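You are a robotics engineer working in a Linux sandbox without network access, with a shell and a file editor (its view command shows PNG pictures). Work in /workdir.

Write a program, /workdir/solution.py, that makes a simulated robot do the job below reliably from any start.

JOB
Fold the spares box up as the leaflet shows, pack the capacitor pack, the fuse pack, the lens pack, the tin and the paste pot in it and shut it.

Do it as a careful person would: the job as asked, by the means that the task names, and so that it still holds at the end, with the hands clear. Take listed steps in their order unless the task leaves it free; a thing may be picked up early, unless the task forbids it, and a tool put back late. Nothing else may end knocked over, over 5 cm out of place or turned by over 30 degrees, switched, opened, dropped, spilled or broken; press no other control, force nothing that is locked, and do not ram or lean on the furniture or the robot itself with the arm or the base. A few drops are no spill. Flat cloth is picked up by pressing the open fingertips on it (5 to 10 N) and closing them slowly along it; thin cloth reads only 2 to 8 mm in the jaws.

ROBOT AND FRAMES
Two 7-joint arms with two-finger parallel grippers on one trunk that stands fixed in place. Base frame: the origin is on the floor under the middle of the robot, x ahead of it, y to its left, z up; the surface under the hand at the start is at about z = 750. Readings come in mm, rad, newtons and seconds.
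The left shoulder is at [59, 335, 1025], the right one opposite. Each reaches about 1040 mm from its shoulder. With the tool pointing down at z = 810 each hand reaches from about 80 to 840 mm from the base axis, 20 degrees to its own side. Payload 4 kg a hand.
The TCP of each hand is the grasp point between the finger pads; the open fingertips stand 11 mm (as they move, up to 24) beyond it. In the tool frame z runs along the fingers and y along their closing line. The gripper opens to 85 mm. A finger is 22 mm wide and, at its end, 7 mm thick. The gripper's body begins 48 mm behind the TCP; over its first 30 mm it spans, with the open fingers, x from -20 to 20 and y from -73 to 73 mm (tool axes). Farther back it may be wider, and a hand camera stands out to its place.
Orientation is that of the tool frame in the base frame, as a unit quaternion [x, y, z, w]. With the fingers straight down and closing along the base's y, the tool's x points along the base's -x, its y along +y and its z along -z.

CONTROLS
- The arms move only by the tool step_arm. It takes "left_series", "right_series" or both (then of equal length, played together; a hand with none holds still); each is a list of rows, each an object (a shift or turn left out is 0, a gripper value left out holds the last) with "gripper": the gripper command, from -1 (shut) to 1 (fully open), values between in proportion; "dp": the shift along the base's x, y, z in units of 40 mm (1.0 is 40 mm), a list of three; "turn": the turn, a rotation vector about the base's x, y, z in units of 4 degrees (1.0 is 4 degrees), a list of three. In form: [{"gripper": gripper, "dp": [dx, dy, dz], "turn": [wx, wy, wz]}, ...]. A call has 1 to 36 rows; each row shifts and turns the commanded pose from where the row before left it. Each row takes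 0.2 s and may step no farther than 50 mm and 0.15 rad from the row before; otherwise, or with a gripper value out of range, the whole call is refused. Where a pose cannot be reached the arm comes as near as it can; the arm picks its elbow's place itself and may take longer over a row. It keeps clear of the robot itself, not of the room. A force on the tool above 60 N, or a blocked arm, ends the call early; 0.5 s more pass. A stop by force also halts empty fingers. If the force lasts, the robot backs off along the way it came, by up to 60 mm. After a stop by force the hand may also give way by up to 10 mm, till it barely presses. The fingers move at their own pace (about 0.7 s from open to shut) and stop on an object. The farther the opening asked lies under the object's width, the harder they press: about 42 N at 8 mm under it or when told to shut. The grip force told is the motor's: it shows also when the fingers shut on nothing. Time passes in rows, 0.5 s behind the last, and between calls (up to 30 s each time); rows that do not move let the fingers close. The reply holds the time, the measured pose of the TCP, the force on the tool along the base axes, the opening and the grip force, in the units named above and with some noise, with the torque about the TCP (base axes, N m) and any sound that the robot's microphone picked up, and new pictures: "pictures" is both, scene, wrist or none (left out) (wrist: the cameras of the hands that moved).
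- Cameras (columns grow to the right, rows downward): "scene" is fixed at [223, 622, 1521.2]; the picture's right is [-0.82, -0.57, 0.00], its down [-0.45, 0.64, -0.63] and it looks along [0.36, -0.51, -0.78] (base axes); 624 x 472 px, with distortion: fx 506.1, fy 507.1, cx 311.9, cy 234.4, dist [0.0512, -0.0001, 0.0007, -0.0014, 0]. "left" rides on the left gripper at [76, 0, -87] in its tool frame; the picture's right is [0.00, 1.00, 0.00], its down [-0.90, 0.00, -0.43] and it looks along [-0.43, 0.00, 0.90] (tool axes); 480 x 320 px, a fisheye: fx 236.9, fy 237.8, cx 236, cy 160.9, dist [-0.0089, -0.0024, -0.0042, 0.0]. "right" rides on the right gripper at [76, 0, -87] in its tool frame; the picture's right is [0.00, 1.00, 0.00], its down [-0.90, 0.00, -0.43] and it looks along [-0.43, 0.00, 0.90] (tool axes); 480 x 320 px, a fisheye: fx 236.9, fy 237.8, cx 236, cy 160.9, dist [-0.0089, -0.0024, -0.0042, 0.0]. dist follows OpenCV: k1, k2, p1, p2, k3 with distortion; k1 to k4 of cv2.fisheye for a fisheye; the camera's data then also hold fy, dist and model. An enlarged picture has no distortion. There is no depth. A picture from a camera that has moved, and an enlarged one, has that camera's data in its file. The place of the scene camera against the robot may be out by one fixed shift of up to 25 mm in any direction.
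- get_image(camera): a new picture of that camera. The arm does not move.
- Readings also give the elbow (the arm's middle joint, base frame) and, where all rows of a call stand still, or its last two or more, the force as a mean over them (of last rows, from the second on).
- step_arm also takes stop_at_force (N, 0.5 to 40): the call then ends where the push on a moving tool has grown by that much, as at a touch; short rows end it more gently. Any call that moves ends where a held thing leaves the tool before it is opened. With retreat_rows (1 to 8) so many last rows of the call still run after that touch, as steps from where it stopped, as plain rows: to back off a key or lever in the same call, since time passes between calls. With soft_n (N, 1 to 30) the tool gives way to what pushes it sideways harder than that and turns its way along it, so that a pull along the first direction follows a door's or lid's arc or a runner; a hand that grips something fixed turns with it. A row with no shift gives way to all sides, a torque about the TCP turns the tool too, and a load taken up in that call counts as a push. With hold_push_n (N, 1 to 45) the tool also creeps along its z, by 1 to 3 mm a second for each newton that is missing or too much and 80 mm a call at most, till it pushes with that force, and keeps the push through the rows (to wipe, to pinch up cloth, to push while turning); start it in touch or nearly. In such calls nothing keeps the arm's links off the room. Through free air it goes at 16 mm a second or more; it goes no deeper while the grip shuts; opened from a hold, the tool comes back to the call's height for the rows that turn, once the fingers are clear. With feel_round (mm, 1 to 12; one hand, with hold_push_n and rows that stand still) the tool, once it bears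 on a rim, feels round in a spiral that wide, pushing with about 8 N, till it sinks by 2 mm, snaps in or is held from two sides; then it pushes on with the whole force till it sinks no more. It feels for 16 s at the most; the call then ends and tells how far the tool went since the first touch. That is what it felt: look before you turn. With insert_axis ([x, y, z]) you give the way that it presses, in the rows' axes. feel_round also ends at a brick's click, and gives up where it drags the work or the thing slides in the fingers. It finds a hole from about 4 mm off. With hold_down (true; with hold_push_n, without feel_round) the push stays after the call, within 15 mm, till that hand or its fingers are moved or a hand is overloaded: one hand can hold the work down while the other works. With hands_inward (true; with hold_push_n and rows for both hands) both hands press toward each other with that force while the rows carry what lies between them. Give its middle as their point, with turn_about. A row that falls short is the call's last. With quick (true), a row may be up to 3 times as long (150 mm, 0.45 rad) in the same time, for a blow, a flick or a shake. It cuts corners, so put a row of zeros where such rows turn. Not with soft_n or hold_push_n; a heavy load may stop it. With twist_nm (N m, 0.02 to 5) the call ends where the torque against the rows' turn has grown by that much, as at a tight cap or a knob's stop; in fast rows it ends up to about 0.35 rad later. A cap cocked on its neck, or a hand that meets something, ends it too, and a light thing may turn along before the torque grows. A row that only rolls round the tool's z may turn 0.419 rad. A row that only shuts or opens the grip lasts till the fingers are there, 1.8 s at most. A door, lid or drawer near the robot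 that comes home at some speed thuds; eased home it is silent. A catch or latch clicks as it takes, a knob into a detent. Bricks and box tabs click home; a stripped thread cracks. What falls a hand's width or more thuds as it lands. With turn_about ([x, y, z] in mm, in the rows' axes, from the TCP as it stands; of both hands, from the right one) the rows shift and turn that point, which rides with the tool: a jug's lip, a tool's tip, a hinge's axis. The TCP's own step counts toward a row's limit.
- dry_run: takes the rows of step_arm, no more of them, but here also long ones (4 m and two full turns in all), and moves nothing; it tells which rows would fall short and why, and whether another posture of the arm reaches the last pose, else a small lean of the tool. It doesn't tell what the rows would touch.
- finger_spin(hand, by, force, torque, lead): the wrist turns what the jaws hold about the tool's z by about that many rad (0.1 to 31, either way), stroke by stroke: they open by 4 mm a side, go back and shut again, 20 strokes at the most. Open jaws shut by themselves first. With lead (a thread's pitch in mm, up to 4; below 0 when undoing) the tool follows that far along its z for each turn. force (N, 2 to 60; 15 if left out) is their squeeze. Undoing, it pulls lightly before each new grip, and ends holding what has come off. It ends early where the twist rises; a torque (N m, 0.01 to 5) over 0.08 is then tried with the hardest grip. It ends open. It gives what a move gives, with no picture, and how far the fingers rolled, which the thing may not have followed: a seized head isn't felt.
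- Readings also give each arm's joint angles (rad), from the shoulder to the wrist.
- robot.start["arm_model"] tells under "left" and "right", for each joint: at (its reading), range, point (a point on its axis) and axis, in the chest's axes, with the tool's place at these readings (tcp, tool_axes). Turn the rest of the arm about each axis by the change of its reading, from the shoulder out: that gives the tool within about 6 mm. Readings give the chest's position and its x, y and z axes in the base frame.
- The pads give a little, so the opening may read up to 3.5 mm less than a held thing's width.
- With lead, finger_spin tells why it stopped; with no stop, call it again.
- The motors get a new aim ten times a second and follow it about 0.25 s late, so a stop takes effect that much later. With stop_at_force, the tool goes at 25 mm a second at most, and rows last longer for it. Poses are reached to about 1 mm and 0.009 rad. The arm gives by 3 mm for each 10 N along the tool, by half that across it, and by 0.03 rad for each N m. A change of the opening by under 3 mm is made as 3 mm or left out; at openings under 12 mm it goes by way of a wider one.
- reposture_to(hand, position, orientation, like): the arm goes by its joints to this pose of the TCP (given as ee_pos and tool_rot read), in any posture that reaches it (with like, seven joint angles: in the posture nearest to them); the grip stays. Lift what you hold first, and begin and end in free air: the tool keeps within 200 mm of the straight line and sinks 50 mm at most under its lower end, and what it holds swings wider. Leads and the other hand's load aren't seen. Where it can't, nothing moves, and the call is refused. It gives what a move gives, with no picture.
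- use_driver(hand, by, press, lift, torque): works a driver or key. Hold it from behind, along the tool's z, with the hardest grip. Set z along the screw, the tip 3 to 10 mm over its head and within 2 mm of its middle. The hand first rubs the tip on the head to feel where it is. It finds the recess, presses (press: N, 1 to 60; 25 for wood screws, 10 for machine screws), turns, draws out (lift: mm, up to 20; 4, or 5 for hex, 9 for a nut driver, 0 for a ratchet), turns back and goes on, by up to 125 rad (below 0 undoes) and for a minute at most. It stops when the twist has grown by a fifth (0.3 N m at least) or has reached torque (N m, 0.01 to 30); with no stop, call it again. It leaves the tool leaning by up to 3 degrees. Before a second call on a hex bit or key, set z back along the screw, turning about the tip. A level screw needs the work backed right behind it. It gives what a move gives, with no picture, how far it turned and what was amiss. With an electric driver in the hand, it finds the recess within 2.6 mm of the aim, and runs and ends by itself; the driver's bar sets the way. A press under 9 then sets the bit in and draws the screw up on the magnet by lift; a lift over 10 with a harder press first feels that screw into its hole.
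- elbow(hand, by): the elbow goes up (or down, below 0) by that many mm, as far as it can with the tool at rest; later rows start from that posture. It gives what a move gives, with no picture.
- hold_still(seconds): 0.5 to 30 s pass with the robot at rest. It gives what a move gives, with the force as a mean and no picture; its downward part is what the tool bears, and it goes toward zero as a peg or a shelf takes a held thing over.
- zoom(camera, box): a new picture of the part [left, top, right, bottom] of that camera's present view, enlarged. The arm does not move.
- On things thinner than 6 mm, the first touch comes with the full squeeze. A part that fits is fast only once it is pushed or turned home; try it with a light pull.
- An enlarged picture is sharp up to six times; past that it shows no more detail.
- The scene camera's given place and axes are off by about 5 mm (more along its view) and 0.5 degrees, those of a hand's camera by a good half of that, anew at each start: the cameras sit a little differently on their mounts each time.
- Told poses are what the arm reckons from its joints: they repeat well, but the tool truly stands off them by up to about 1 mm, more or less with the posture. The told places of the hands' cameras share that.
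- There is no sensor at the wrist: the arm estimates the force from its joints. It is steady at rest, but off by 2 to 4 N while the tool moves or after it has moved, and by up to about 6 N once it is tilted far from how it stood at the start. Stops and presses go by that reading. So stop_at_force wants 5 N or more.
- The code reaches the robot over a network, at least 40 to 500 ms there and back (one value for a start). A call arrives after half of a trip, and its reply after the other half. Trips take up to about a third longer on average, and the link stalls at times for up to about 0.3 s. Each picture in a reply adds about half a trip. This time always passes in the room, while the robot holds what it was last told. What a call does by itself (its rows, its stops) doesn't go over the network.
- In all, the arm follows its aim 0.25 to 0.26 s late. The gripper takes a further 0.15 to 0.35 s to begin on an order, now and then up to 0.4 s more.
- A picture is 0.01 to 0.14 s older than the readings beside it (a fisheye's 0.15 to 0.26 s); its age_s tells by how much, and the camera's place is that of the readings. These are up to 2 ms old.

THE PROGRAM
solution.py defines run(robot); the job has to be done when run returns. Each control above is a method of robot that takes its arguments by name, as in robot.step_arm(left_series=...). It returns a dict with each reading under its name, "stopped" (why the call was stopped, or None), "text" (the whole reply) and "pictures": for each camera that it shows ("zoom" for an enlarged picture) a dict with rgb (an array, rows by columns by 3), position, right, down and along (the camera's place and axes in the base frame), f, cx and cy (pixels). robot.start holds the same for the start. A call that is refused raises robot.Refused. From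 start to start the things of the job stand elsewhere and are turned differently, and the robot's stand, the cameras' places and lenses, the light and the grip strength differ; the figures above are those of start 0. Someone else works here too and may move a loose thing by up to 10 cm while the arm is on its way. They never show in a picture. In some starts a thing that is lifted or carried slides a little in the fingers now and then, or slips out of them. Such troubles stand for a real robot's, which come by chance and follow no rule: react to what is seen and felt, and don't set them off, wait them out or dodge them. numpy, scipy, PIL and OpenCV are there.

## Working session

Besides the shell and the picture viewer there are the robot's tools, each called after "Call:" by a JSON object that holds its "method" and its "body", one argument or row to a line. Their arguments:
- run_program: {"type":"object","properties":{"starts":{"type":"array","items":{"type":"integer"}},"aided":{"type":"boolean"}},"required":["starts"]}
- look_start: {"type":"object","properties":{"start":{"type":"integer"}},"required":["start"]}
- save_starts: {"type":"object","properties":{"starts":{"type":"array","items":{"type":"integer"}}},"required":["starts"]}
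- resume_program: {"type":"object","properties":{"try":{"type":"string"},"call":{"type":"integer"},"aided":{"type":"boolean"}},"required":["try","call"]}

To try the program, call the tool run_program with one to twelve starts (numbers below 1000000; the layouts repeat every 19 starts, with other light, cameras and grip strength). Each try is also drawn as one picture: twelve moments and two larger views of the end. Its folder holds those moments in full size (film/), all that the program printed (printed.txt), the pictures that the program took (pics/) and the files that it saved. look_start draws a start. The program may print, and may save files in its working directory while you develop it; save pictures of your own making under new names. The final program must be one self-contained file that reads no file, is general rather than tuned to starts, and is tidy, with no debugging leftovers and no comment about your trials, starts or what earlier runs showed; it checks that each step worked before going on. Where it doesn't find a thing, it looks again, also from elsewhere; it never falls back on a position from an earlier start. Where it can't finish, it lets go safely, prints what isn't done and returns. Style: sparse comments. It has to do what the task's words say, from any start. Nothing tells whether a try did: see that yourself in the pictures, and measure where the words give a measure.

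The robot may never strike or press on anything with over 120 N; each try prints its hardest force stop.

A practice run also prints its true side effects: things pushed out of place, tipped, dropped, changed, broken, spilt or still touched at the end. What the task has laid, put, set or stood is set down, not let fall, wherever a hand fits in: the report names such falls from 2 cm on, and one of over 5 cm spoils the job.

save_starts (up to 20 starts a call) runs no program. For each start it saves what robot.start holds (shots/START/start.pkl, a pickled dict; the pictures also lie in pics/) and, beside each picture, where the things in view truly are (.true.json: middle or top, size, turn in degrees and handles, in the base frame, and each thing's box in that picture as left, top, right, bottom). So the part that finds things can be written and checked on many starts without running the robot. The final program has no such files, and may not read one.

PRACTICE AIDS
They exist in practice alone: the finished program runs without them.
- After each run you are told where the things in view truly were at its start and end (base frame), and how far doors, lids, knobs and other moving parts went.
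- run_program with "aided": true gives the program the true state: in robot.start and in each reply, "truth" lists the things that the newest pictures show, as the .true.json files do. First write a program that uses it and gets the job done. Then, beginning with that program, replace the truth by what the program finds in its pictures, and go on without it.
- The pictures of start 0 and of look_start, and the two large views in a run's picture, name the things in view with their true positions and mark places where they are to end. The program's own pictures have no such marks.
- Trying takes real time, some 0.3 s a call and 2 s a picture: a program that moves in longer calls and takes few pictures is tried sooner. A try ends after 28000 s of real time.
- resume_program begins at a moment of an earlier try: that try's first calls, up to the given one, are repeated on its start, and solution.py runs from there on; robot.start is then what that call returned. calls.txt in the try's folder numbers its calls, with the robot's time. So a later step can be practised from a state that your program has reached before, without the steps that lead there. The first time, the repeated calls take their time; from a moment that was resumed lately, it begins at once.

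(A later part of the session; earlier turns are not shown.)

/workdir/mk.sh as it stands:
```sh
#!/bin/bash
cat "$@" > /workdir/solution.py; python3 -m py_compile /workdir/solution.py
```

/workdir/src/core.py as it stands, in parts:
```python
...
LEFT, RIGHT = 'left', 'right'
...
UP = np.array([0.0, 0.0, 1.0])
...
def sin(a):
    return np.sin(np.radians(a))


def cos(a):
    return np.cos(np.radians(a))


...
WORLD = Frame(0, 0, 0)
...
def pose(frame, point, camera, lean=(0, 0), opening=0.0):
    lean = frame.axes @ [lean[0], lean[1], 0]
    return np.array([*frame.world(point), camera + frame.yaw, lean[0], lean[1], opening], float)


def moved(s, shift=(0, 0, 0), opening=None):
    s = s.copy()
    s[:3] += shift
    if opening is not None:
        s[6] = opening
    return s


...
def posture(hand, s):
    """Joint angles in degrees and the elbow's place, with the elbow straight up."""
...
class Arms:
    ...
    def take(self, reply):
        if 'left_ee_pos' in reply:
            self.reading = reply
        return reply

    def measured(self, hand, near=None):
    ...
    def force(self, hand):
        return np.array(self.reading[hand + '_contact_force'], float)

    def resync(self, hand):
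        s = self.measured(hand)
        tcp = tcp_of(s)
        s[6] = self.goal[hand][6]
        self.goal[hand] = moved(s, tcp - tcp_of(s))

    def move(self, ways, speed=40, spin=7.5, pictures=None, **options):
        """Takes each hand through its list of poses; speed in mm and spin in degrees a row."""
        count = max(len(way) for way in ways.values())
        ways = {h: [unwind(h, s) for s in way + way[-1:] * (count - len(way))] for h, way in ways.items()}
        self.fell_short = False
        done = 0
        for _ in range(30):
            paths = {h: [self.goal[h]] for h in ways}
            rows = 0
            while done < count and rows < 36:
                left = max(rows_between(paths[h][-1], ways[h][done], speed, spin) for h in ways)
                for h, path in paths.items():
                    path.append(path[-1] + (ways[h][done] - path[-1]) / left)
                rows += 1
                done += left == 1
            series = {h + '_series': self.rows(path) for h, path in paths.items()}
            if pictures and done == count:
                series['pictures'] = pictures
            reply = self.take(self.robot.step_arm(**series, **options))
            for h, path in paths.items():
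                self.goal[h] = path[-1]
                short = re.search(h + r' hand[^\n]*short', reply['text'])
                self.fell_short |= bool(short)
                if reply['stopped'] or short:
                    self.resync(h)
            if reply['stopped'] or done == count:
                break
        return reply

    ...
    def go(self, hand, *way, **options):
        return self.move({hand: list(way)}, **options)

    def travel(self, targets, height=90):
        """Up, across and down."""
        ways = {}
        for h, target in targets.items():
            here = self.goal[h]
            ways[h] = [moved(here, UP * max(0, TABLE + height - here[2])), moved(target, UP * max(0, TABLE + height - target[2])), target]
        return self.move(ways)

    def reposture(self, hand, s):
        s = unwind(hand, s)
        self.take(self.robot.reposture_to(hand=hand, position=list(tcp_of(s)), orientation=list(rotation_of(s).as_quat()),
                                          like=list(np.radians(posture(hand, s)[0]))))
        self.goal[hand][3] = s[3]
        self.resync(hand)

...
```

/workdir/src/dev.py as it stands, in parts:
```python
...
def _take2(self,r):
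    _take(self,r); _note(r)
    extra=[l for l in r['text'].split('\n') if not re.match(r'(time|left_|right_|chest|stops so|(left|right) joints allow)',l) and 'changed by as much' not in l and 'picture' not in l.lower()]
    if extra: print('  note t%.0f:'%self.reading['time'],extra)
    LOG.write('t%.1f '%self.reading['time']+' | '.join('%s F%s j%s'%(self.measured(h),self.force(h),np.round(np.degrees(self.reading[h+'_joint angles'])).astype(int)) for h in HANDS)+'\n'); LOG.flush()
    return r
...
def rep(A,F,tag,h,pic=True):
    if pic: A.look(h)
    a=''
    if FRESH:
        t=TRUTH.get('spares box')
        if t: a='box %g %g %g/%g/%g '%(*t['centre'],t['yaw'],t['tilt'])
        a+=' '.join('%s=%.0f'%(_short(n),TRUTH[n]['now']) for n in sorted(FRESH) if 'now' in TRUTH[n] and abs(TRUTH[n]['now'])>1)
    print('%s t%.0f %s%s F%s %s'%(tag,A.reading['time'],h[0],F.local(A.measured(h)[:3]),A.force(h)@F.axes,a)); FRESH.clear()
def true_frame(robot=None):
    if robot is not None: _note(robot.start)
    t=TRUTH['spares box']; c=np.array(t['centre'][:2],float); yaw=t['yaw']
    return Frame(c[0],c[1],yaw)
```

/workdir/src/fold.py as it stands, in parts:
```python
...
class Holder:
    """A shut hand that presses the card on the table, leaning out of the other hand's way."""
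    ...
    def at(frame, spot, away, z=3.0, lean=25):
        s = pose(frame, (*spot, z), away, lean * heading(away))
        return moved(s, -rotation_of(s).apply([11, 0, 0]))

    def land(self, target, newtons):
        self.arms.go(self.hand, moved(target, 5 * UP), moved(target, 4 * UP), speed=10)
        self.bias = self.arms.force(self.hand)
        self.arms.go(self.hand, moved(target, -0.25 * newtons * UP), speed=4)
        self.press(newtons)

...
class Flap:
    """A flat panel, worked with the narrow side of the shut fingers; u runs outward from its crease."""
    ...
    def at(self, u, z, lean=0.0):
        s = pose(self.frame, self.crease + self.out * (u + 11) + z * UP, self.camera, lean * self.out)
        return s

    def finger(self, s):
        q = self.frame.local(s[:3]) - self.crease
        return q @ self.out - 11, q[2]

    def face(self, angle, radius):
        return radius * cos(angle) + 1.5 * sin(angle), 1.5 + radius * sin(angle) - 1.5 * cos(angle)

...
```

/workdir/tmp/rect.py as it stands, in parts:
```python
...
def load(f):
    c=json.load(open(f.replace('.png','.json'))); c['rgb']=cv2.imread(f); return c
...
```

```bash
cd /workdir; cat runs/017_start9/calls.txt | head -8; cat runs/017_start9/log.txt | sed -n 1,30p | cut -c1-220; ls -la --time-style=full-iso runs/017_start9 | head; sed -i "s/and 'picture' not in l.lower()/and 'picture' not in l.lower() and l!='taken'/" src/dev.py
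```

```text
1 7.1 s reposture_to
2 15.0 s reposture_to
3 19.0 s step_arm
4 20.0 s step_arm
5 21.2 s step_arm
6 22.4 s step_arm
7 23.4 s step_arm
8 24.6 s step_arm
t7.1 [ 372.8   48.3 1020.4 -179.8   -0.    -0.    85. ] F[ 0.7 -0.1  0.2] j[ 38  17  -5  90   2  74 136] | [ 419.9 -199.6 1000.1  360.1   -0.1   -0.    85. ] F[ 0.  -1.2  1. ] j[ 20  12   0  99   0  68 -20]
t15.0 [ 420.3  300.1 1000.4   -0.3    0.2    0.2   85. ] F[ 1.6  1.4 -0.4] j[  5  10   1 103   0  68  -4] | [ 419.8 -199.8 1000.1    0.    -0.1   -0.    85. ] F[-0.2 -1.1  0.8] j[ 20  12   0  99   0  69 -20]
t19.0 [297.6 245.1 769.  -32.6  -0.1  -0.1   0. ] F[0.4 2.7 2.1] j[ 16  25  -4 141   8  14   5] | [434.6 112.1 772.5 -78.1   5.2 -24.6   0. ] F[-0.1  1.3  0.3] j[ 36  46  -2  94 -39  35 -83]
t20.0 [297.9 245.4 769.5 -32.6  -0.4  -0.1   0. ] F[0.6 2.1 1.9] j[ 17  25  -4 141   8  14   5] | [434.6 112.5 761.3 -78.1   5.  -24.6   0. ] F[-0.8  0.1  0.9] j[ 35  47  -3  94 -39  34 -83]
t21.2 [297.8 245.6 769.5 -32.6  -0.4  -0.1   0. ] F[0.6 2.2 1.8] j[ 16  25  -4 141   8  14   5] | [434.5 112.8 757.5 -78.    5.1 -24.8   0. ] F[-2.8 -1.7 11.5] j[ 35  48  -3  94 -40  33 -82]
t22.4 [297.7 245.5 769.6 -32.6  -0.4  -0.1   0. ] F[0.7 2.3 1.9] j[ 17  25  -4 141   8  14   5] | [434.6 112.8 757.3 -77.9   5.  -24.9   0. ] F[-4.4 -4.  23. ] j[ 35  48  -3  94 -40  33 -81]
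t23.4 [297.6 245.5 769.6 -32.6  -0.4  -0.1   0. ] F[0.6 2.4 1.8] j[ 16  25  -4 141   8  14   5] | [434.6 112.8 757.3 -77.8   4.7 -25.1   0. ] F[-4.  -2.  26.7] j[ 34  48  -4  95 -40  32 -81]
t24.6 [297.6 245.5 769.6 -32.6  -0.4  -0.1   0. ] F[0.7 2.3 2. ] j[ 16  25  -4 141   8  14   5] | [434.5 112.8 757.3 -77.8   4.4 -25.4   0. ] F[-2.4 -0.8 28.7] j[ 34  48  -4  95 -41  31 -80]
t25.9 [297.4 245.7 752.5 -32.6  -0.3  -0.2   0. ] F[-1.4  1.2  1.2] j[ 17  28  -3 142   8  10   5] | [434.5 112.8 757.3 -77.8   4.4 -25.4   0. ] F[-2.4 -0.9 28.7] j[ 34  48  -4  95 -41  31 -80]
t27.1 [297.7 245.5 750.3 -32.8  -0.2  -0.2   0. ] F[-2.5  1.  11.1] j[ 18  29  -2 142   9   9   5] | [434.5 112.8 757.3 -77.8   4.4 -25.4   0. ] F[-2.3 -0.7 28.5] j[ 34  48  -4  95 -41  31 -80]
t29.1 [303.5 242.1 750.2 -32.7   0.2  -0.5   0. ] F[-6.9  8.   7.1] j[ 18  29  -3 140   8  11   4] | [434.6 112.8 757.3 -77.8   4.4 -25.4   0. ] F[-2.3 -0.8 28.6] j[ 34  48  -4  95 -41  31 -80]
t34.1 [315.3 234.1 783.7 -32.5  -0.9   0.1   0. ] F[-7.9  7.7  3.9] j[ 16  23  -5 138   7  19   5] | [434.7 112.7 757.3 -77.8   4.5 -25.3   0. ] F[-2.1 -1.1 28.8] j[ 34  48  -4  95 -41  31 -80]
t34.1 [315.3 234.1 783.7 -32.5  -0.9   0.1   0. ] F[-7.9  7.7  3.9] j[ 16  23  -5 138   7  19   5] | [434.7 112.7 757.3 -77.8   4.5 -25.3   0. ] F[-2.1 -1.1 28.8] j[ 34  48  -4  95 -41  31 -80]
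t35.5 [315.5 234.  783.9 -32.5  -0.9   0.1   0. ] F[-8.3  7.2  4.1] j[ 16  23  -5 138   7  19   5] | [434.7 112.7 757.4 -77.8   4.4 -25.3   0. ] F[ 1.   2.8 19.3] j[ 34  48  -4  95 -41  31 -80]
t36.5 [315.6 233.9 784.  -32.5  -0.9   0.1   0. ] F[-8.2  7.2  4.4] j[ 16  23  -5 138   7  19   5] | [434.8 112.6 757.4 -77.9   4.4 -25.2   0. ] F[ 0.6  1.1 18.5] j[ 34  48  -4  95 -41  32 -81]
t40.1 [359.5 204.7 775.5 -32.6   0.1  -0.1   0. ] F[-5.9  3.1  4.3] j[ 19  28  -5 128   6  24   3] | [434.9 112.6 757.4 -77.9   4.4 -25.2   0. ] F[ 0.7  1.3 18.6] j[ 34  48  -4  95 -41  32 -81]
t40.1 [359.5 204.7 775.5 -32.6   0.1  -0.1   0. ] F[-5.9  3.1  4.3] j[ 19  28  -5 128   6  24   3] | [434.9 112.6 757.4 -77.9   4.4 -25.2   0. ] F[ 0.7  1.3 18.6] j[ 34  48  -4  95 -41  32 -81]
t48.9 [359.9 204.4 775.  -32.5  -0.1  -0.2   0. ] F[-5.2  3.2  4.3] j[ 19  28  -5 128   6  24   3] | [434.9 112.6 757.4 -77.9   4.4 -25.2   0. ] F[ 0.6  1.1 18.8] j[ 34  48  -4  95 -41  32 -81]
t51.5 [317.1 233.7 807.7 -32.5  -0.4  -0.    0. ] F[ 1.7  1.6 -0.1] j[ 15  19  -7 135   6  26   6] | [434.8 112.6 757.5 -77.8   4.6 -25.2   0. ] F[ 0.6  1.1 18.9] j[ 34  48  -4  95 -41  32 -81]
t51.5 [317.1 233.7 807.7 -32.5  -0.4  -0.    0. ] F[ 1.7  1.6 -0.1] j[ 15  19  -7 135   6  26   6] | [434.8 112.6 757.5 -77.8   4.6 -25.2   0. ] F[ 0.6  1.1 18.9] j[ 34  48  -4  95 -41  32 -81]
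t59.5 [407.7 169.5 839.9  74.    5.4  23.3   0. ] F[-0.5 -0.3 -1.3] j[  8  27   5 117 -37  47 -49] | [ 549.1   36.7  840.2 -219.8   -0.1   -0.8    0. ] F[-2.1  0.1  0.3] j[ 21  54 -36  63  30  70  86]
t60.7 [409.3 168.2 772.7  77.6   5.7  24.2   0. ] F[ 1.6 -0.3  1.9] j[  5  37   2 119 -44  38 -42] | [551.9  34.9 770.6 146.8  -0.    0.3   0. ] F[-1.1  1.   1. ] j[ 21  60 -35  65  34  64  90]
t61.7 [409.7 168.1 761.8  77.4   5.9  24.1   0. ] F[ 2.  -0.4  1.1] j[  4  38   1 119 -45  36 -41] | [551.9  34.6 770.  146.8  -0.    0.3   0. ] F[-0.7  1.3  0. ] j[ 21  60 -35  65  34  64  90]
t62.9 [409.8 168.1 757.6  77.4   5.7  24.3   0. ] F[-0.4  1.5 20.3] j[  4  39   1 119 -46  36 -40] | [551.7  34.6 770.2 146.8  -0.    0.3   0. ] F[-0.6  1.3  0.1] j[ 21  60 -35  65  34  64  90]
t64.2 [409.8 168.1 757.4  77.4   5.6  24.4   0. ] F[-1.1  0.5 29.6] j[  4  39   0 119 -46  36 -39] | [551.6  34.5 770.3 146.8  -0.    0.3   0. ] F[-0.7  1.3  0. ] j[ 21  60 -35  65  34  64  90]
t65.2 [409.8 168.1 757.4  77.4   5.4  24.5   0. ] F[ 0.9 -0.6 28.9] j[  3  39   0 119 -47  35 -39] | [551.7  34.5 770.2 146.8  -0.    0.3   0. ] F[-0.7  1.3  0. ] j[ 21  60 -35  65  34  64  90]
t66.4 [409.8 168.1 757.4  77.4   5.4  24.5   0. ] F[ 0.8 -0.7 29. ] j[  3  39   0 119 -47  35 -39] | [551.6  34.3 753.2 146.8  -0.    0.3   0. ] F[-1.2  1.1  1.1] j[ 21  62 -36  66  36  63  89]
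t67.6 [409.8 168.1 757.4  77.4   5.4  24.5   0. ] F[ 0.7 -0.6 29.1] j[  3  39   0 119 -47  35 -39] | [552.1  34.5 750.4 146.8  -0.2   0.2   0. ] F[-2.4 -0.6  4.8] j[ 21  62 -36  66  36  63  89]
t69.6 [409.8 168.1 757.4  77.4   5.4  24.5   0. ] F[ 0.7 -0.7 29.2] j[  3  39   0 119 -47  35 -39] | [545.2  38.2 750.4 146.5  -0.6   0.5   0. ] F[ 6.3 -2.8  1. ] j[ 22  61 -35  67  36  62  87]
t74.8 [409.6 168.2 757.4  77.4   5.4  24.5   0. ] F[ 0.5 -0.6 29.1] j[  3  39   0 119 -47  35 -39] | [527.   49.8 783.7 146.8   1.3  -0.8   0. ] F[-0.6  0.7  0.8] j[ 22  59 -37  67  33  65  88]
total 1344
drwxr-xr-x  4 agent agent    4096 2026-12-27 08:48:45.704061157 +0000 .
drwxr-xr-x 18 agent agent    4096 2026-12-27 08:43:14.304076040 +0000 ..
-rw-r--r--  1 agent agent    1199 1970-01-01 00:00:00.000000000 +0000 calls.txt
drwxr-xr-x  2 agent agent    4096 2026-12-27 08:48:45.688061158 +0000 film
-rw-r--r--  1 agent agent 1322896 1970-01-01 00:00:00.000000000 +0000 film.png
-rw-r--r--  1 agent agent   11867 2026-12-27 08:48:11.648062686 +0000 log.txt
drwxr-xr-x  2 agent agent    4096 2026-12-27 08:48:11.630981731 +0000 pics
-rw-r--r--  1 agent agent    2040 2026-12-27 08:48:11.648062686 +0000 printed.txt
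-rw-r--r--  1 agent agent   14820 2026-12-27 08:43:14.308428261 +0000 solution.py
```

Call:
{"method": "save_starts", "body": {
  "starts": [28,47]
}}

```text
shots/28: start.pkl, pics/000_scene.true.json, pics/000_right.true.json, pics/000_left.true.json
shots/47: start.pkl, pics/000_scene.true.json, pics/000_right.true.json, pics/000_left.true.json
```

```bash
cd /workdir; python3 - <<'E'
import pickle
for k in (9,28,47): print(k,pickle.load(open('shots/%d/start.pkl'%k,'rb'))['pictures']['scene']['f'])
E
python3 - <<'E'
import pickle
fs=[pickle.load(open('/workdir/shots/%d/start.pkl'%k,'rb'))['pictures']['scene']['f'] for k in (9,28,47)]
open('/workdir/exp/f2.py','w').write('''
def touch(A,h,f):
    L=f.length
    A.go(h,f.at(L+6,3),speed=8); free=A.force(h)
    A.go(h,f.at(L+6,-2.5),f.at(L+6,-2.5),speed=3)
    floor=max(f.finger(A.measured(h))[1],-1.5)-0.5
    A.go(h,f.at(L+4,floor),f.at(L-2,floor),speed=3)
    return free,floor
def servo(A,h,f,N,dz,step=2.0,still=0):
    rows=[{'gripper':-1}]*still+[{'dp':[0,0,step/40],'gripper':-1}]*int(dz/step)
    A.take(A.robot.step_arm(**{h+'_series':rows},hold_push_n=N,insert_axis=list(-f.frame.axes@f.out),pictures='wrist')); A.resync(h)
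def run(robot):
    A=Arms(robot); F=true_frame(robot)
    v=int(np.argmin(np.abs(np.array(%r)-robot.start['pictures']['scene']['f']))); print('variant',v)
    A.reposture(RIGHT,pose(WORLD,(420,-200,250),60,opening=85))
    H=Holder(A,LEFT); hp=H.at(F,(-30,25),110)
    f=Flap(F,(0,-71.5),-90,93.5,90) if v<2 else Flap(F,(101.5,-20),0,45,180)
    A.travel({RIGHT:f.at(f.length+6,20),LEFT:moved(hp,15*UP)})
    H.land(hp,32)
    free,floor=touch(A,RIGHT,f); print('free',free@F.axes,floor); rep(A,F,'touch',RIGHT,0)
    if v==0:
        for a in (0,4,8,12,16,22,30,40):
            u,z=f.face(a,93.5-5.5)
            A.go(RIGHT,f.at(u,z+floor),f.at(u,z+floor),speed=3,pictures='wrist'); rep(A,F,'a%%d'%%a,RIGHT,0)
    if v==1:
        servo(A,RIGHT,f,12,0,still=5); rep(A,F,'s',RIGHT,0)
        for k in range(5): servo(A,RIGHT,f,12,10); rep(A,F,'s',RIGHT,0)
    if v==2:
        servo(A,RIGHT,f,20,30,still=6); rep(A,F,'s',RIGHT,0)
''' % fs)
E
./mk.sh src/core.py src/dev.py src/fold.py exp/f2.py
```

```text
9 623.4
28 623.4
47 623.4
```

Call:
{"method": "run_program", "body": {
  "starts": [9,28,47],
  "aided": true
}}

```text
start 9: the program ran to its end; ended at 41 s after 19 calls; force stops 0; side effects: spares is still touched; picture: runs/019_start9/film.png
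truly, at the start (base frame, mm): spares box middle [425.0, 140.0, 752.0], turned -33.0 degrees; capacitor pack middle [446.0, -188.0, 767.0], turned -65.0 degrees; spares box inside top [426.0, 142.0, 753.0], turned -33.0 degrees; fuse pack middle [281.0, -240.0, 764.0], turned -58.0 degrees; lens pack middle [386.0, -255.0, 765.0], turned -67.0 degrees; tin middle [354.0, -196.0, 764.0], turned -56.0 degrees; paste pot middle [314.0, -301.0, 766.0], turned -56.0 degrees; spares box front wall middle [373.0, 62.0, 752.0], turned to -0.0 degrees (shut 90.0, open 0.0); spares box wall top middle [358.0, 40.0, 752.0], turned to -0.0 degrees (shut 90.0, open 0.0); spares box inner wall middle [344.0, 19.0, 752.0], turned to 0.0 degrees (shut 90.0, open 0.0); spares box right front ear middle [475.0, -9.0, 752.0], turned to -0.0 degrees (shut 90.0, open 0.0); spares box left front ear middle [268.0, 128.0, 752.0], turned to 0.0 degrees (shut 90.0, open 0.0); spares box right side middle [528.0, 72.0, 752.0], turned to -0.0 degrees (shut 90.0, open 0.0); spares box left side middle [321.0, 209.0, 752.0], turned to 0.0 degrees (shut 90.0, open 0.0); spares box back wall middle [477.0, 219.0, 752.0], turned to -0.0 degrees (shut 90.0, open 0.0); black parts tray middle [371.0, -227.0, 755.0], turned -62.0 degrees
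truly, at the end (base frame, mm): spares box middle [425.0, 141.0, 752.0], turned -33.0 degrees; capacitor pack middle [446.0, -188.0, 767.0], turned -65.0 degrees; spares box inside top [426.0, 142.0, 753.0], turned -33.0 degrees; fuse pack middle [281.0, -240.0, 764.0], turned -58.0 degrees; lens pack middle [386.0, -255.0, 765.0], turned -67.0 degrees; tin middle [354.0, -196.0, 764.0], turned -56.0 degrees; paste pot middle [314.0, -301.0, 766.0], turned -56.0 degrees; spares box inner wall middle [345.0, 19.0, 753.0], turned to -1.0 degrees (shut 90.0, open 0.0); spares box back wall middle [477.0, 219.0, 752.0], turned to 0.1 degrees (shut 90.0, open 0.0); spares box wall top middle [359.0, 40.0, 753.0], turned to -1.3 degrees (shut 90.0, open 0.0); spares box front wall middle [373.0, 62.0, 752.0], turned to 1.9 degrees (shut 90.0, open 0.0); spares box left side middle [321.0, 209.0, 752.0], turned to 0.1 degrees (shut 90.0, open 0.0); spares box left back ear middle [373.0, 287.0, 752.0], turned to 0.2 degrees (shut 90.0, open 0.0); spares box right front ear middle [475.0, -9.0, 752.0], turned to -0.0 degrees (shut 90.0, open 0.0); spares box left front ear middle [268.0, 128.0, 752.0], turned to -0.0 degrees (shut 90.0, open 0.0); spares box right side middle [528.0, 72.0, 752.0], turned to 0.1 degrees (shut 90.0, open 0.0)
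truly, parts that move: spares box front wall turns from 90 (shut) to 0 (open) degrees: -0 at the start, -0 to 15.2 on the way, 1.9 at the end; spares box wall top turns from 90 (shut) to 0 (open) degrees: -0 at the start, -1.3 to 12.5 on the way, -1.3 at the end; spares box inner wall turns from 90 (shut) to 0 (open) degrees: 0 at the start, -1 to 11.2 on the way, -1 at the end; spares box right front ear turns from 90 (shut) to 0 (open) degrees: -0 at the start, -0 to -0 on the way, -0 at the end; spares box left front ear turns from 90 (shut) to 0 (open) degrees: 0 at the start, 0 to 0 on the way, -0 at the end; spares box right side turns from 90 (shut) to 0 (open) degrees: -0 at the start, -0 to 0.1 on the way, 0.1 at the end; spares box left side turns from 90 (shut) to 0 (open) degrees: 0 at the start, 0 to 0.1 on the way, 0.1 at the end; spares box back wall turns from 90 (shut) to 0 (open) degrees: -0 at the start, -0 to 0.1 on the way, 0.1 at the end
variant 0
free [-2.   0.6  0. ] -0.23610980144951554
touch t28 r[  -0.2 -177.7    0.2] F[-1.6 -2.6  3.6] box 425 140 752/-33/0 
a0 t29 r[  -0.1 -177.     0.2] F[-1.3 -6.6  5.9] box 425 140 752/-33/0 
a4 t31 r[  -0.3 -176.8    3.6] F[-2.1 -4.5 -0.6] box 425 140 752/-33/0 Fwall=2
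a8 t32 r[  -0.4 -176.3    9.8] F[-1.  -6.7 -0.6] box 425 140 752/-33/0 Fwall=4 Iwall=2 Wtop=2
a12 t34 r[  -0.4 -175.4   15.9] F[-1.6 -7.2 -0.2] box 425 140 752/-33/0 Fwall=6 Iwall=3 Wtop=4
a16 t35 r[  -0.3 -174.4   22. ] F[-1.3 -6.8 -0.1] box 425 140 752/-33/0 Fwall=8 Iwall=5 Wtop=6
a22 t37 r[  -0.4 -171.    30.7] F[-2.3 -7.7  0.8] box 425 140 752/-33/0 Fwall=11 Iwall=8 Wtop=9
a30 t39 r[  -0.4 -165.7   42.5] F[-2.2 -7.6  0.6] box 425 140 752/-33/0 Fwall=15 Iwall=11 Wtop=12
a40 t41 r[   0.3 -152.    56.5] F[-2.1  0.9 -0.8] box 425 141 752/-33/0 Fwall=2 Wtop=-1

start 28: the program ran to its end; ended at 41 s after 18 calls; force stops 0; side effects: spares is still touched; picture: runs/019_start28/film.png
truly, at the start (base frame, mm): spares box middle [425.0, 140.0, 752.0], turned -33.0 degrees; capacitor pack middle [446.0, -188.0, 767.0], turned -65.0 degrees; spares box inside top [426.0, 142.0, 753.0], turned -33.0 degrees; fuse pack middle [281.0, -240.0, 764.0], turned -58.0 degrees; lens pack middle [385.0, -255.0, 765.0], turned -67.0 degrees; tin middle [354.0, -196.0, 764.0], turned -56.0 degrees; paste pot middle [313.0, -301.0, 766.0], turned -56.0 degrees; spares box right side middle [528.0, 72.0, 752.0], turned to -0.0 degrees (shut 90.0, open 0.0); spares box right back ear middle [580.0, 150.0, 752.0], turned to 0.0 degrees (shut 90.0, open 0.0); spares box right front ear middle [475.0, -9.0, 752.0], turned to -0.0 degrees (shut 90.0, open 0.0); spares box back wall middle [477.0, 219.0, 752.0], turned to -0.0 degrees (shut 90.0, open 0.0); spares box right lid wing middle [622.0, 233.0, 752.0], turned to 0.0 degrees (shut 90.0, open 0.0); spares box front wall middle [373.0, 62.0, 752.0], turned to -0.0 degrees (shut 90.0, open 0.0);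 black parts tray middle [371.0, -228.0, 755.0], turned -62.0 degrees; spares box wall top middle [358.0, 40.0, 752.0], turned to -0.0 degrees (shut 90.0, open 0.0); spares box lid middle [526.0, 293.0, 752.0], turned to -0.0 degrees (shut 90.0, open 0.0)
truly, at the end (base frame, mm): spares box middle [425.0, 140.0, 752.0], turned -33.0 degrees; capacitor pack middle [446.0, -188.0, 767.0], turned -65.0 degrees; spares box inside top [426.0, 142.0, 753.0], turned -33.0 degrees; fuse pack middle [281.0, -240.0, 764.0], turned -58.0 degrees; lens pack middle [385.0, -255.0, 765.0], turned -67.0 degrees; tin middle [354.0, -196.0, 764.0], turned -56.0 degrees; paste pot middle [313.0, -301.0, 766.0], turned -56.0 degrees; spares box inner wall middle [345.0, 19.0, 752.0], turned to -1.2 degrees (shut 90.0, open 0.0); spares box back wall middle [477.0, 219.0, 752.0], turned to 0.1 degrees (shut 90.0, open 0.0); spares box wall top middle [359.0, 40.0, 752.0], turned to -1.0 degrees (shut 90.0, open 0.0); spares box front wall middle [373.0, 62.0, 752.0], turned to 1.1 degrees (shut 90.0, open 0.0); spares box left side middle [321.0, 209.0, 752.0], turned to 0.1 degrees (shut 90.0, open 0.0); spares box left back ear middle [373.0, 287.0, 752.0], turned to 0.2 degrees (shut 90.0, open 0.0); spares box left front ear middle [268.0, 128.0, 752.0], turned to -0.0 degrees (shut 90.0, open 0.0); spares box right front ear middle [475.0, -9.0, 752.0], turned to -0.0 degrees (shut 90.0, open 0.0); spares box right side middle [529.0, 72.0, 752.0], turned to 0.1 degrees (shut 90.0, open 0.0)
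truly, parts that move: spares box right side turns from 90 (shut) to 0 (open) degrees: -0 at the start, -0 to 0.1 on the way, 0.1 at the end; spares box right back ear turns from 90 (shut) to 0 (open) degrees: 0 at the start, 0 to 0 on the way, 0 at the end; spares box right front ear turns from 90 (shut) to 0 (open) degrees: -0 at the start, -0 to -0 on the way, -0 at the end; spares box back wall turns from 90 (shut) to 0 (open) degrees: -0 at the start, -0 to 0.1 on the way, 0.1 at the end; spares box right lid wing turns from 90 (shut) to 0 (open) degrees: 0 at the start, 0 to 0 on the way, 0 at the end; spares box front wall turns from 90 (shut) to 0 (open) degrees: -0 at the start, -0 to 14.3 on the way, 1.1 at the end; spares box wall top turns from 90 (shut) to 0 (open) degrees: -0 at the start, -1 to 13.3 on the way, -1 at the end; spares box lid turns from 90 (shut) to 0 (open) degrees: -0 at the start, -0 to -0 on the way, -0 at the end
variant 0
free [-1.8  1.3  1.6] -0.9357221527797037
touch t28 r[   0.1 -177.5   -0.3] F[-1.1 -1.9  3. ] box 425 140 752/-33/0 
a0 t30 r[   0.  -177.4   -0.2] F[-1.1 -8.2  5.6] box 425 140 752/-33/0 
a4 t31 r[  -0.1 -177.4    3.8] F[-0.7 -5.  -1.6] box 425 140 752/-33/0 Fwall=2
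a8 t32 r[   0.1 -176.9    9.7] F[-0.3 -5.7 -0.9] box 425 140 752/-33/0 Fwall=4 Iwall=2 Wtop=2
a12 t34 r[  -0.1 -175.9   15.8] F[-2.1 -4.6 -2.5] box 425 140 752/-33/0 Fwall=6 Iwall=3 Wtop=4
a16 t35 r[   0.1 -174.6   21.9] F[-1.2 -8.6 -0.9] box 425 140 752/-33/0 Fwall=8 Iwall=5 Wtop=6
a22 t37 r[   0.1 -171.4   30.6] F[-3.1 -7.5 -0.4] box 425 140 752/-33/0 Fwall=11 Iwall=8 Wtop=9
a30 t39 r[  -0.  -165.8   41.7] F[-1.3 -7.9  0. ] box 425 140 752/-33/0 Fwall=14 Iwall=12 Wtop=13
a40 t41 r[   0.  -152.2   55.9] F[-1.  -0.3 -0.4] box 425 140 752/-33/0 Fwall=1 Iwall=-1

start 47: the program ran to its end; ended at 43 s after 18 calls; force stops 0; side effects: spares is still touched; picture: runs/019_start47/film.png
truly, at the start (base frame, mm): spares box middle [425.0, 140.0, 752.0], turned -33.0 degrees; capacitor pack middle [446.0, -188.0, 767.0], turned -65.0 degrees; spares box inside top [426.0, 142.0, 753.0], turned -33.0 degrees; fuse pack middle [281.0, -240.0, 764.0], turned -58.0 degrees; lens pack middle [386.0, -255.0, 765.0], turned -67.0 degrees; tin middle [354.0, -196.0, 764.0], turned -56.0 degrees; paste pot middle [314.0, -301.0, 766.0], turned -56.0 degrees; black parts tray middle [371.0, -227.0, 755.0], turned -62.0 degrees; spares box right side middle [528.0, 72.0, 752.0], turned to -0.0 degrees (shut 90.0, open 0.0); spares box front wall middle [373.0, 62.0, 752.0], turned to -0.0 degrees (shut 90.0, open 0.0); spares box right front ear middle [475.0, -9.0, 752.0], turned to -0.0 degrees (shut 90.0, open 0.0); spares box wall top middle [358.0, 40.0, 752.0], turned to -0.0 degrees (shut 90.0, open 0.0); spares box inner wall middle [344.0, 19.0, 752.0], turned to 0.0 degrees (shut 90.0, open 0.0); spares box back wall middle [477.0, 219.0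, 752.0], turned to -0.0 degrees (shut 90.0, open 0.0); spares box right back ear middle [580.0, 150.0, 752.0], turned to 0.0 degrees (shut 90.0, open 0.0); spares box left side middle [321.0, 209.0, 752.0], turned to 0.0 degrees (shut 90.0, open 0.0)
truly, at the end (base frame, mm): spares box middle [425.0, 140.0, 752.0], turned -33.0 degrees; capacitor pack middle [446.0, -188.0, 767.0], turned -65.0 degrees; spares box inside top [426.0, 142.0, 753.0], turned -33.0 degrees; fuse pack middle [281.0, -240.0, 764.0], turned -58.0 degrees; lens pack middle [386.0, -255.0, 765.0], turned -67.0 degrees; tin middle [354.0, -196.0, 764.0], turned -56.0 degrees; paste pot middle [314.0, -301.0, 766.0], turned -56.0 degrees; spares box inner wall middle [345.0, 19.0, 752.0], turned to -0.1 degrees (shut 90.0, open 0.0); spares box back wall middle [477.0, 219.0, 752.0], turned to 0.1 degrees (shut 90.0, open 0.0); spares box wall top middle [359.0, 40.0, 752.0], turned to -0.1 degrees (shut 90.0, open 0.0); spares box front wall middle [373.0, 62.0, 752.0], turned to 0.1 degrees (shut 90.0, open 0.0); spares box left side middle [321.0, 209.0, 752.0], turned to 0.1 degrees (shut 90.0, open 0.0); spares box left back ear middle [373.0, 287.0, 752.0], turned to 0.2 degrees (shut 90.0, open 0.0); spares box right front ear middle [475.0, -9.0, 752.0], turned to -0.0 degrees (shut 90.0, open 0.0); spares box left front ear middle [268.0, 128.0, 752.0], turned to -0.0 degrees (shut 90.0, open 0.0); spares box right side middle [528.0, 72.0, 752.0], turned to 0.1 degrees (shut 90.0, open 0.0)
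truly, parts that move: spares box right side turns from 90 (shut) to 0 (open) degrees: -0 at the start, -0 to 0.1 on the way, 0.1 at the end; spares box front wall turns from 90 (shut) to 0 (open) degrees: -0 at the start, -0 to 10.5 on the way, 0.1 at the end; spares box right front ear turns from 90 (shut) to 0 (open) degrees: -0 at the start, -0 to -0 on the way, -0 at the end; spares box wall top turns from 90 (shut) to 0 (open) degrees: -0 at the start, -0.1 to 9 on the way, -0.1 at the end; spares box inner wall turns from 90 (shut) to 0 (open) degrees: 0 at the start, -0.1 to 8 on the way, -0.1 at the end; spares box back wall turns from 90 (shut) to 0 (open) degrees: -0 at the start, -0 to 0.1 on the way, 0.1 at the end; spares box right back ear turns from 90 (shut) to 0 (open) degrees: 0 at the start, 0 to 0 on the way, 0 at the end; spares box left side turns from 90 (shut) to 0 (open) degrees: 0 at the start, 0 to 0.1 on the way, 0.1 at the end
variant 0
free [0.3 0.2 1.4] -0.7363036135728862
touch t29 r[  -0.2 -177.1   -0.3] F[ 1.4 -4.7  3.3] box 425 140 752/-33/0 
a0 t30 r[  -0.1 -177.    -0.2] F[  0.6 -10.7   5.6] box 425 140 752/-33/0 
a4 t32 r[  -0.3 -177.     2.8] F[ 2.2 -9.3 -1. ] box 425 140 752/-33/0 Fwall=2
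a8 t34 r[  -0.4 -176.7    8.8] F[ 0.8 -6.4 -0.6] box 425 140 752/-33/0 Fwall=4 Iwall=1 Wtop=2
a12 t35 r[  -0.1 -175.5   15.7] F[-0.6 -7.4 -1.5] box 425 140 752/-33/0 Fwall=6 Iwall=3 Wtop=4
a16 t37 r[  -0.2 -174.    21.8] F[-0.5 -8.6 -0.7] box 425 140 752/-33/0 Fwall=8 Iwall=5 Wtop=6
a22 t39 r[  -0.2 -171.3   30.5] F[ 0.7 -9.2  0. ] box 425 140 752/-33/0 Fwall=10 Iwall=8 Wtop=9
a30 t41 r[  -0.4 -160.6   43. ] F[ 1.1 -2.2 -3.1] box 425 140 752/-33/0 
a40 t43 r[   0.1 -151.9   55.6] F[-0.9 -1.7 -1.7] box 425 140 752/-33/0
```

```bash
cd /workdir; for d in $(ls -d runs/* | tail -3); do ls -l --time-style=full-iso $d/solution.py $d/printed.txt $d/film.png | cut -c30-; done
```

```text
729 1970-01-01 00:00:00.000000000 +0000 runs/019_start28/film.png
845 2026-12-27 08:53:39.412047967 +0000 runs/019_start28/printed.txt
310 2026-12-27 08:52:22.081932903 +0000 runs/019_start28/solution.py
189 1970-01-01 00:00:00.000000000 +0000 runs/019_start47/film.png
804 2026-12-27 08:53:53.332047342 +0000 runs/019_start47/printed.txt
310 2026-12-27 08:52:22.971694813 +0000 runs/019_start47/solution.py
704 1970-01-01 00:00:00.000000000 +0000 runs/019_start9/film.png
845 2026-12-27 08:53:39.828047948 +0000 runs/019_start9/printed.txt
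310 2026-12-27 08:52:17.232017943 +0000 runs/019_start9/solution.py
```

```bash
cd /workdir
python3 - <<'E'
import pickle,numpy as np
fs=[]
for k in (9,28,47):
    s=pickle.load(open('shots/%d/start.pkl'%k,'rb')); p=s['pictures']['scene']; print(k,p['position'],p['rgb'].mean(),p['cx']); fs.append(float(p['rgb'].mean()))
open('/workdir/exp/f2.py','w').write('''
def touch(A,h,f):
    L=f.length
    A.go(h,f.at(L+6,3),speed=8); free=A.force(h)
    A.go(h,f.at(L+6,-2.5),f.at(L+6,-2.5),speed=3)
    floor=max(f.finger(A.measured(h))[1],-1.5)-0.5
    A.go(h,f.at(L+4,floor),f.at(L-2,floor),speed=3)
    return free,floor
def servo(A,h,f,N,dz,step=2.0,still=0):
    rows=[{'gripper':-1}]*still+[{'dp':[0,0,step/40],'gripper':-1}]*int(dz/step)
    A.take(A.robot.step_arm(**{h+'_series':rows},hold_push_n=N,insert_axis=list(-f.frame.axes@f.out),pictures='wrist')); A.resync(h)
def run(robot):
    A=Arms(robot); F=true_frame(robot)
    v=int(np.argmin(np.abs(np.array(%r)-robot.start['pictures']['scene']['rgb'].mean()))); print('variant',v)
    A.reposture(RIGHT,pose(WORLD,(420,-200,250),60,opening=85))
    H=Holder(A,LEFT); hp=H.at(F,(-30,25),110)
    f=Flap(F,(0,-71.5),-90,93.5,90) if v<2 else Flap(F,(101.5,-20),0,45,180)
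    L=f.length
    A.travel({RIGHT:f.at(f.length+6,20),LEFT:moved(hp,15*UP)})
    H.land(hp,35)
    free,floor=touch(A,RIGHT,f); print('free',free@F.axes,floor); rep(A,F,'touch',RIGHT,0)
    if v==0:
        way=[]
        for a in np.arange(0,46,3.):
            way.append(f.at(L-45+(45-11)*cos(a)-3*sin(a),floor+45*sin(a)-0.3*22*sin(a)))
        A.go(RIGHT,way[0],*way,speed=4,pictures='wrist'); rep(A,F,'kick',RIGHT,0)
    else:
        servo(A,RIGHT,f,22,28,still=5); rep(A,F,'s',RIGHT,0)
    u,z=f.finger(A.measured(RIGHT))
    A.go(RIGHT,f.at(u+4,z),f.at(L+4,z-8),f.at(L+6,1),speed=8,pictures='wrist'); rep(A,F,'rest',RIGHT,0)
    dl=8 if v==2 else 14
    for t0,t1 in ((10,30),(30,50),(50,70),(70,95)):
        way=[f.at(L*cos(t)-6-(0 if v==2 else 3),max(0.5,min(L*sin(t)-dl,L-18))) for t in np.arange(t0,t1+1,5.)]
        A.go(RIGHT,*way,speed=7,pictures='wrist'); rep(A,F,'t%%d'%%t1,RIGHT,0)
''' % fs)
E
./mk.sh src/core.py src/dev.py src/fold.py exp/f2.py
```

```text
9 [-148.7 1059.2 2107.6] 114.67392800231784 311.9
28 [ -52.   831.1 1097.2] 129.2416997138925 311.9
47 [-464.7 1430.5 2311.5] 144.48090164602345 311.9
```

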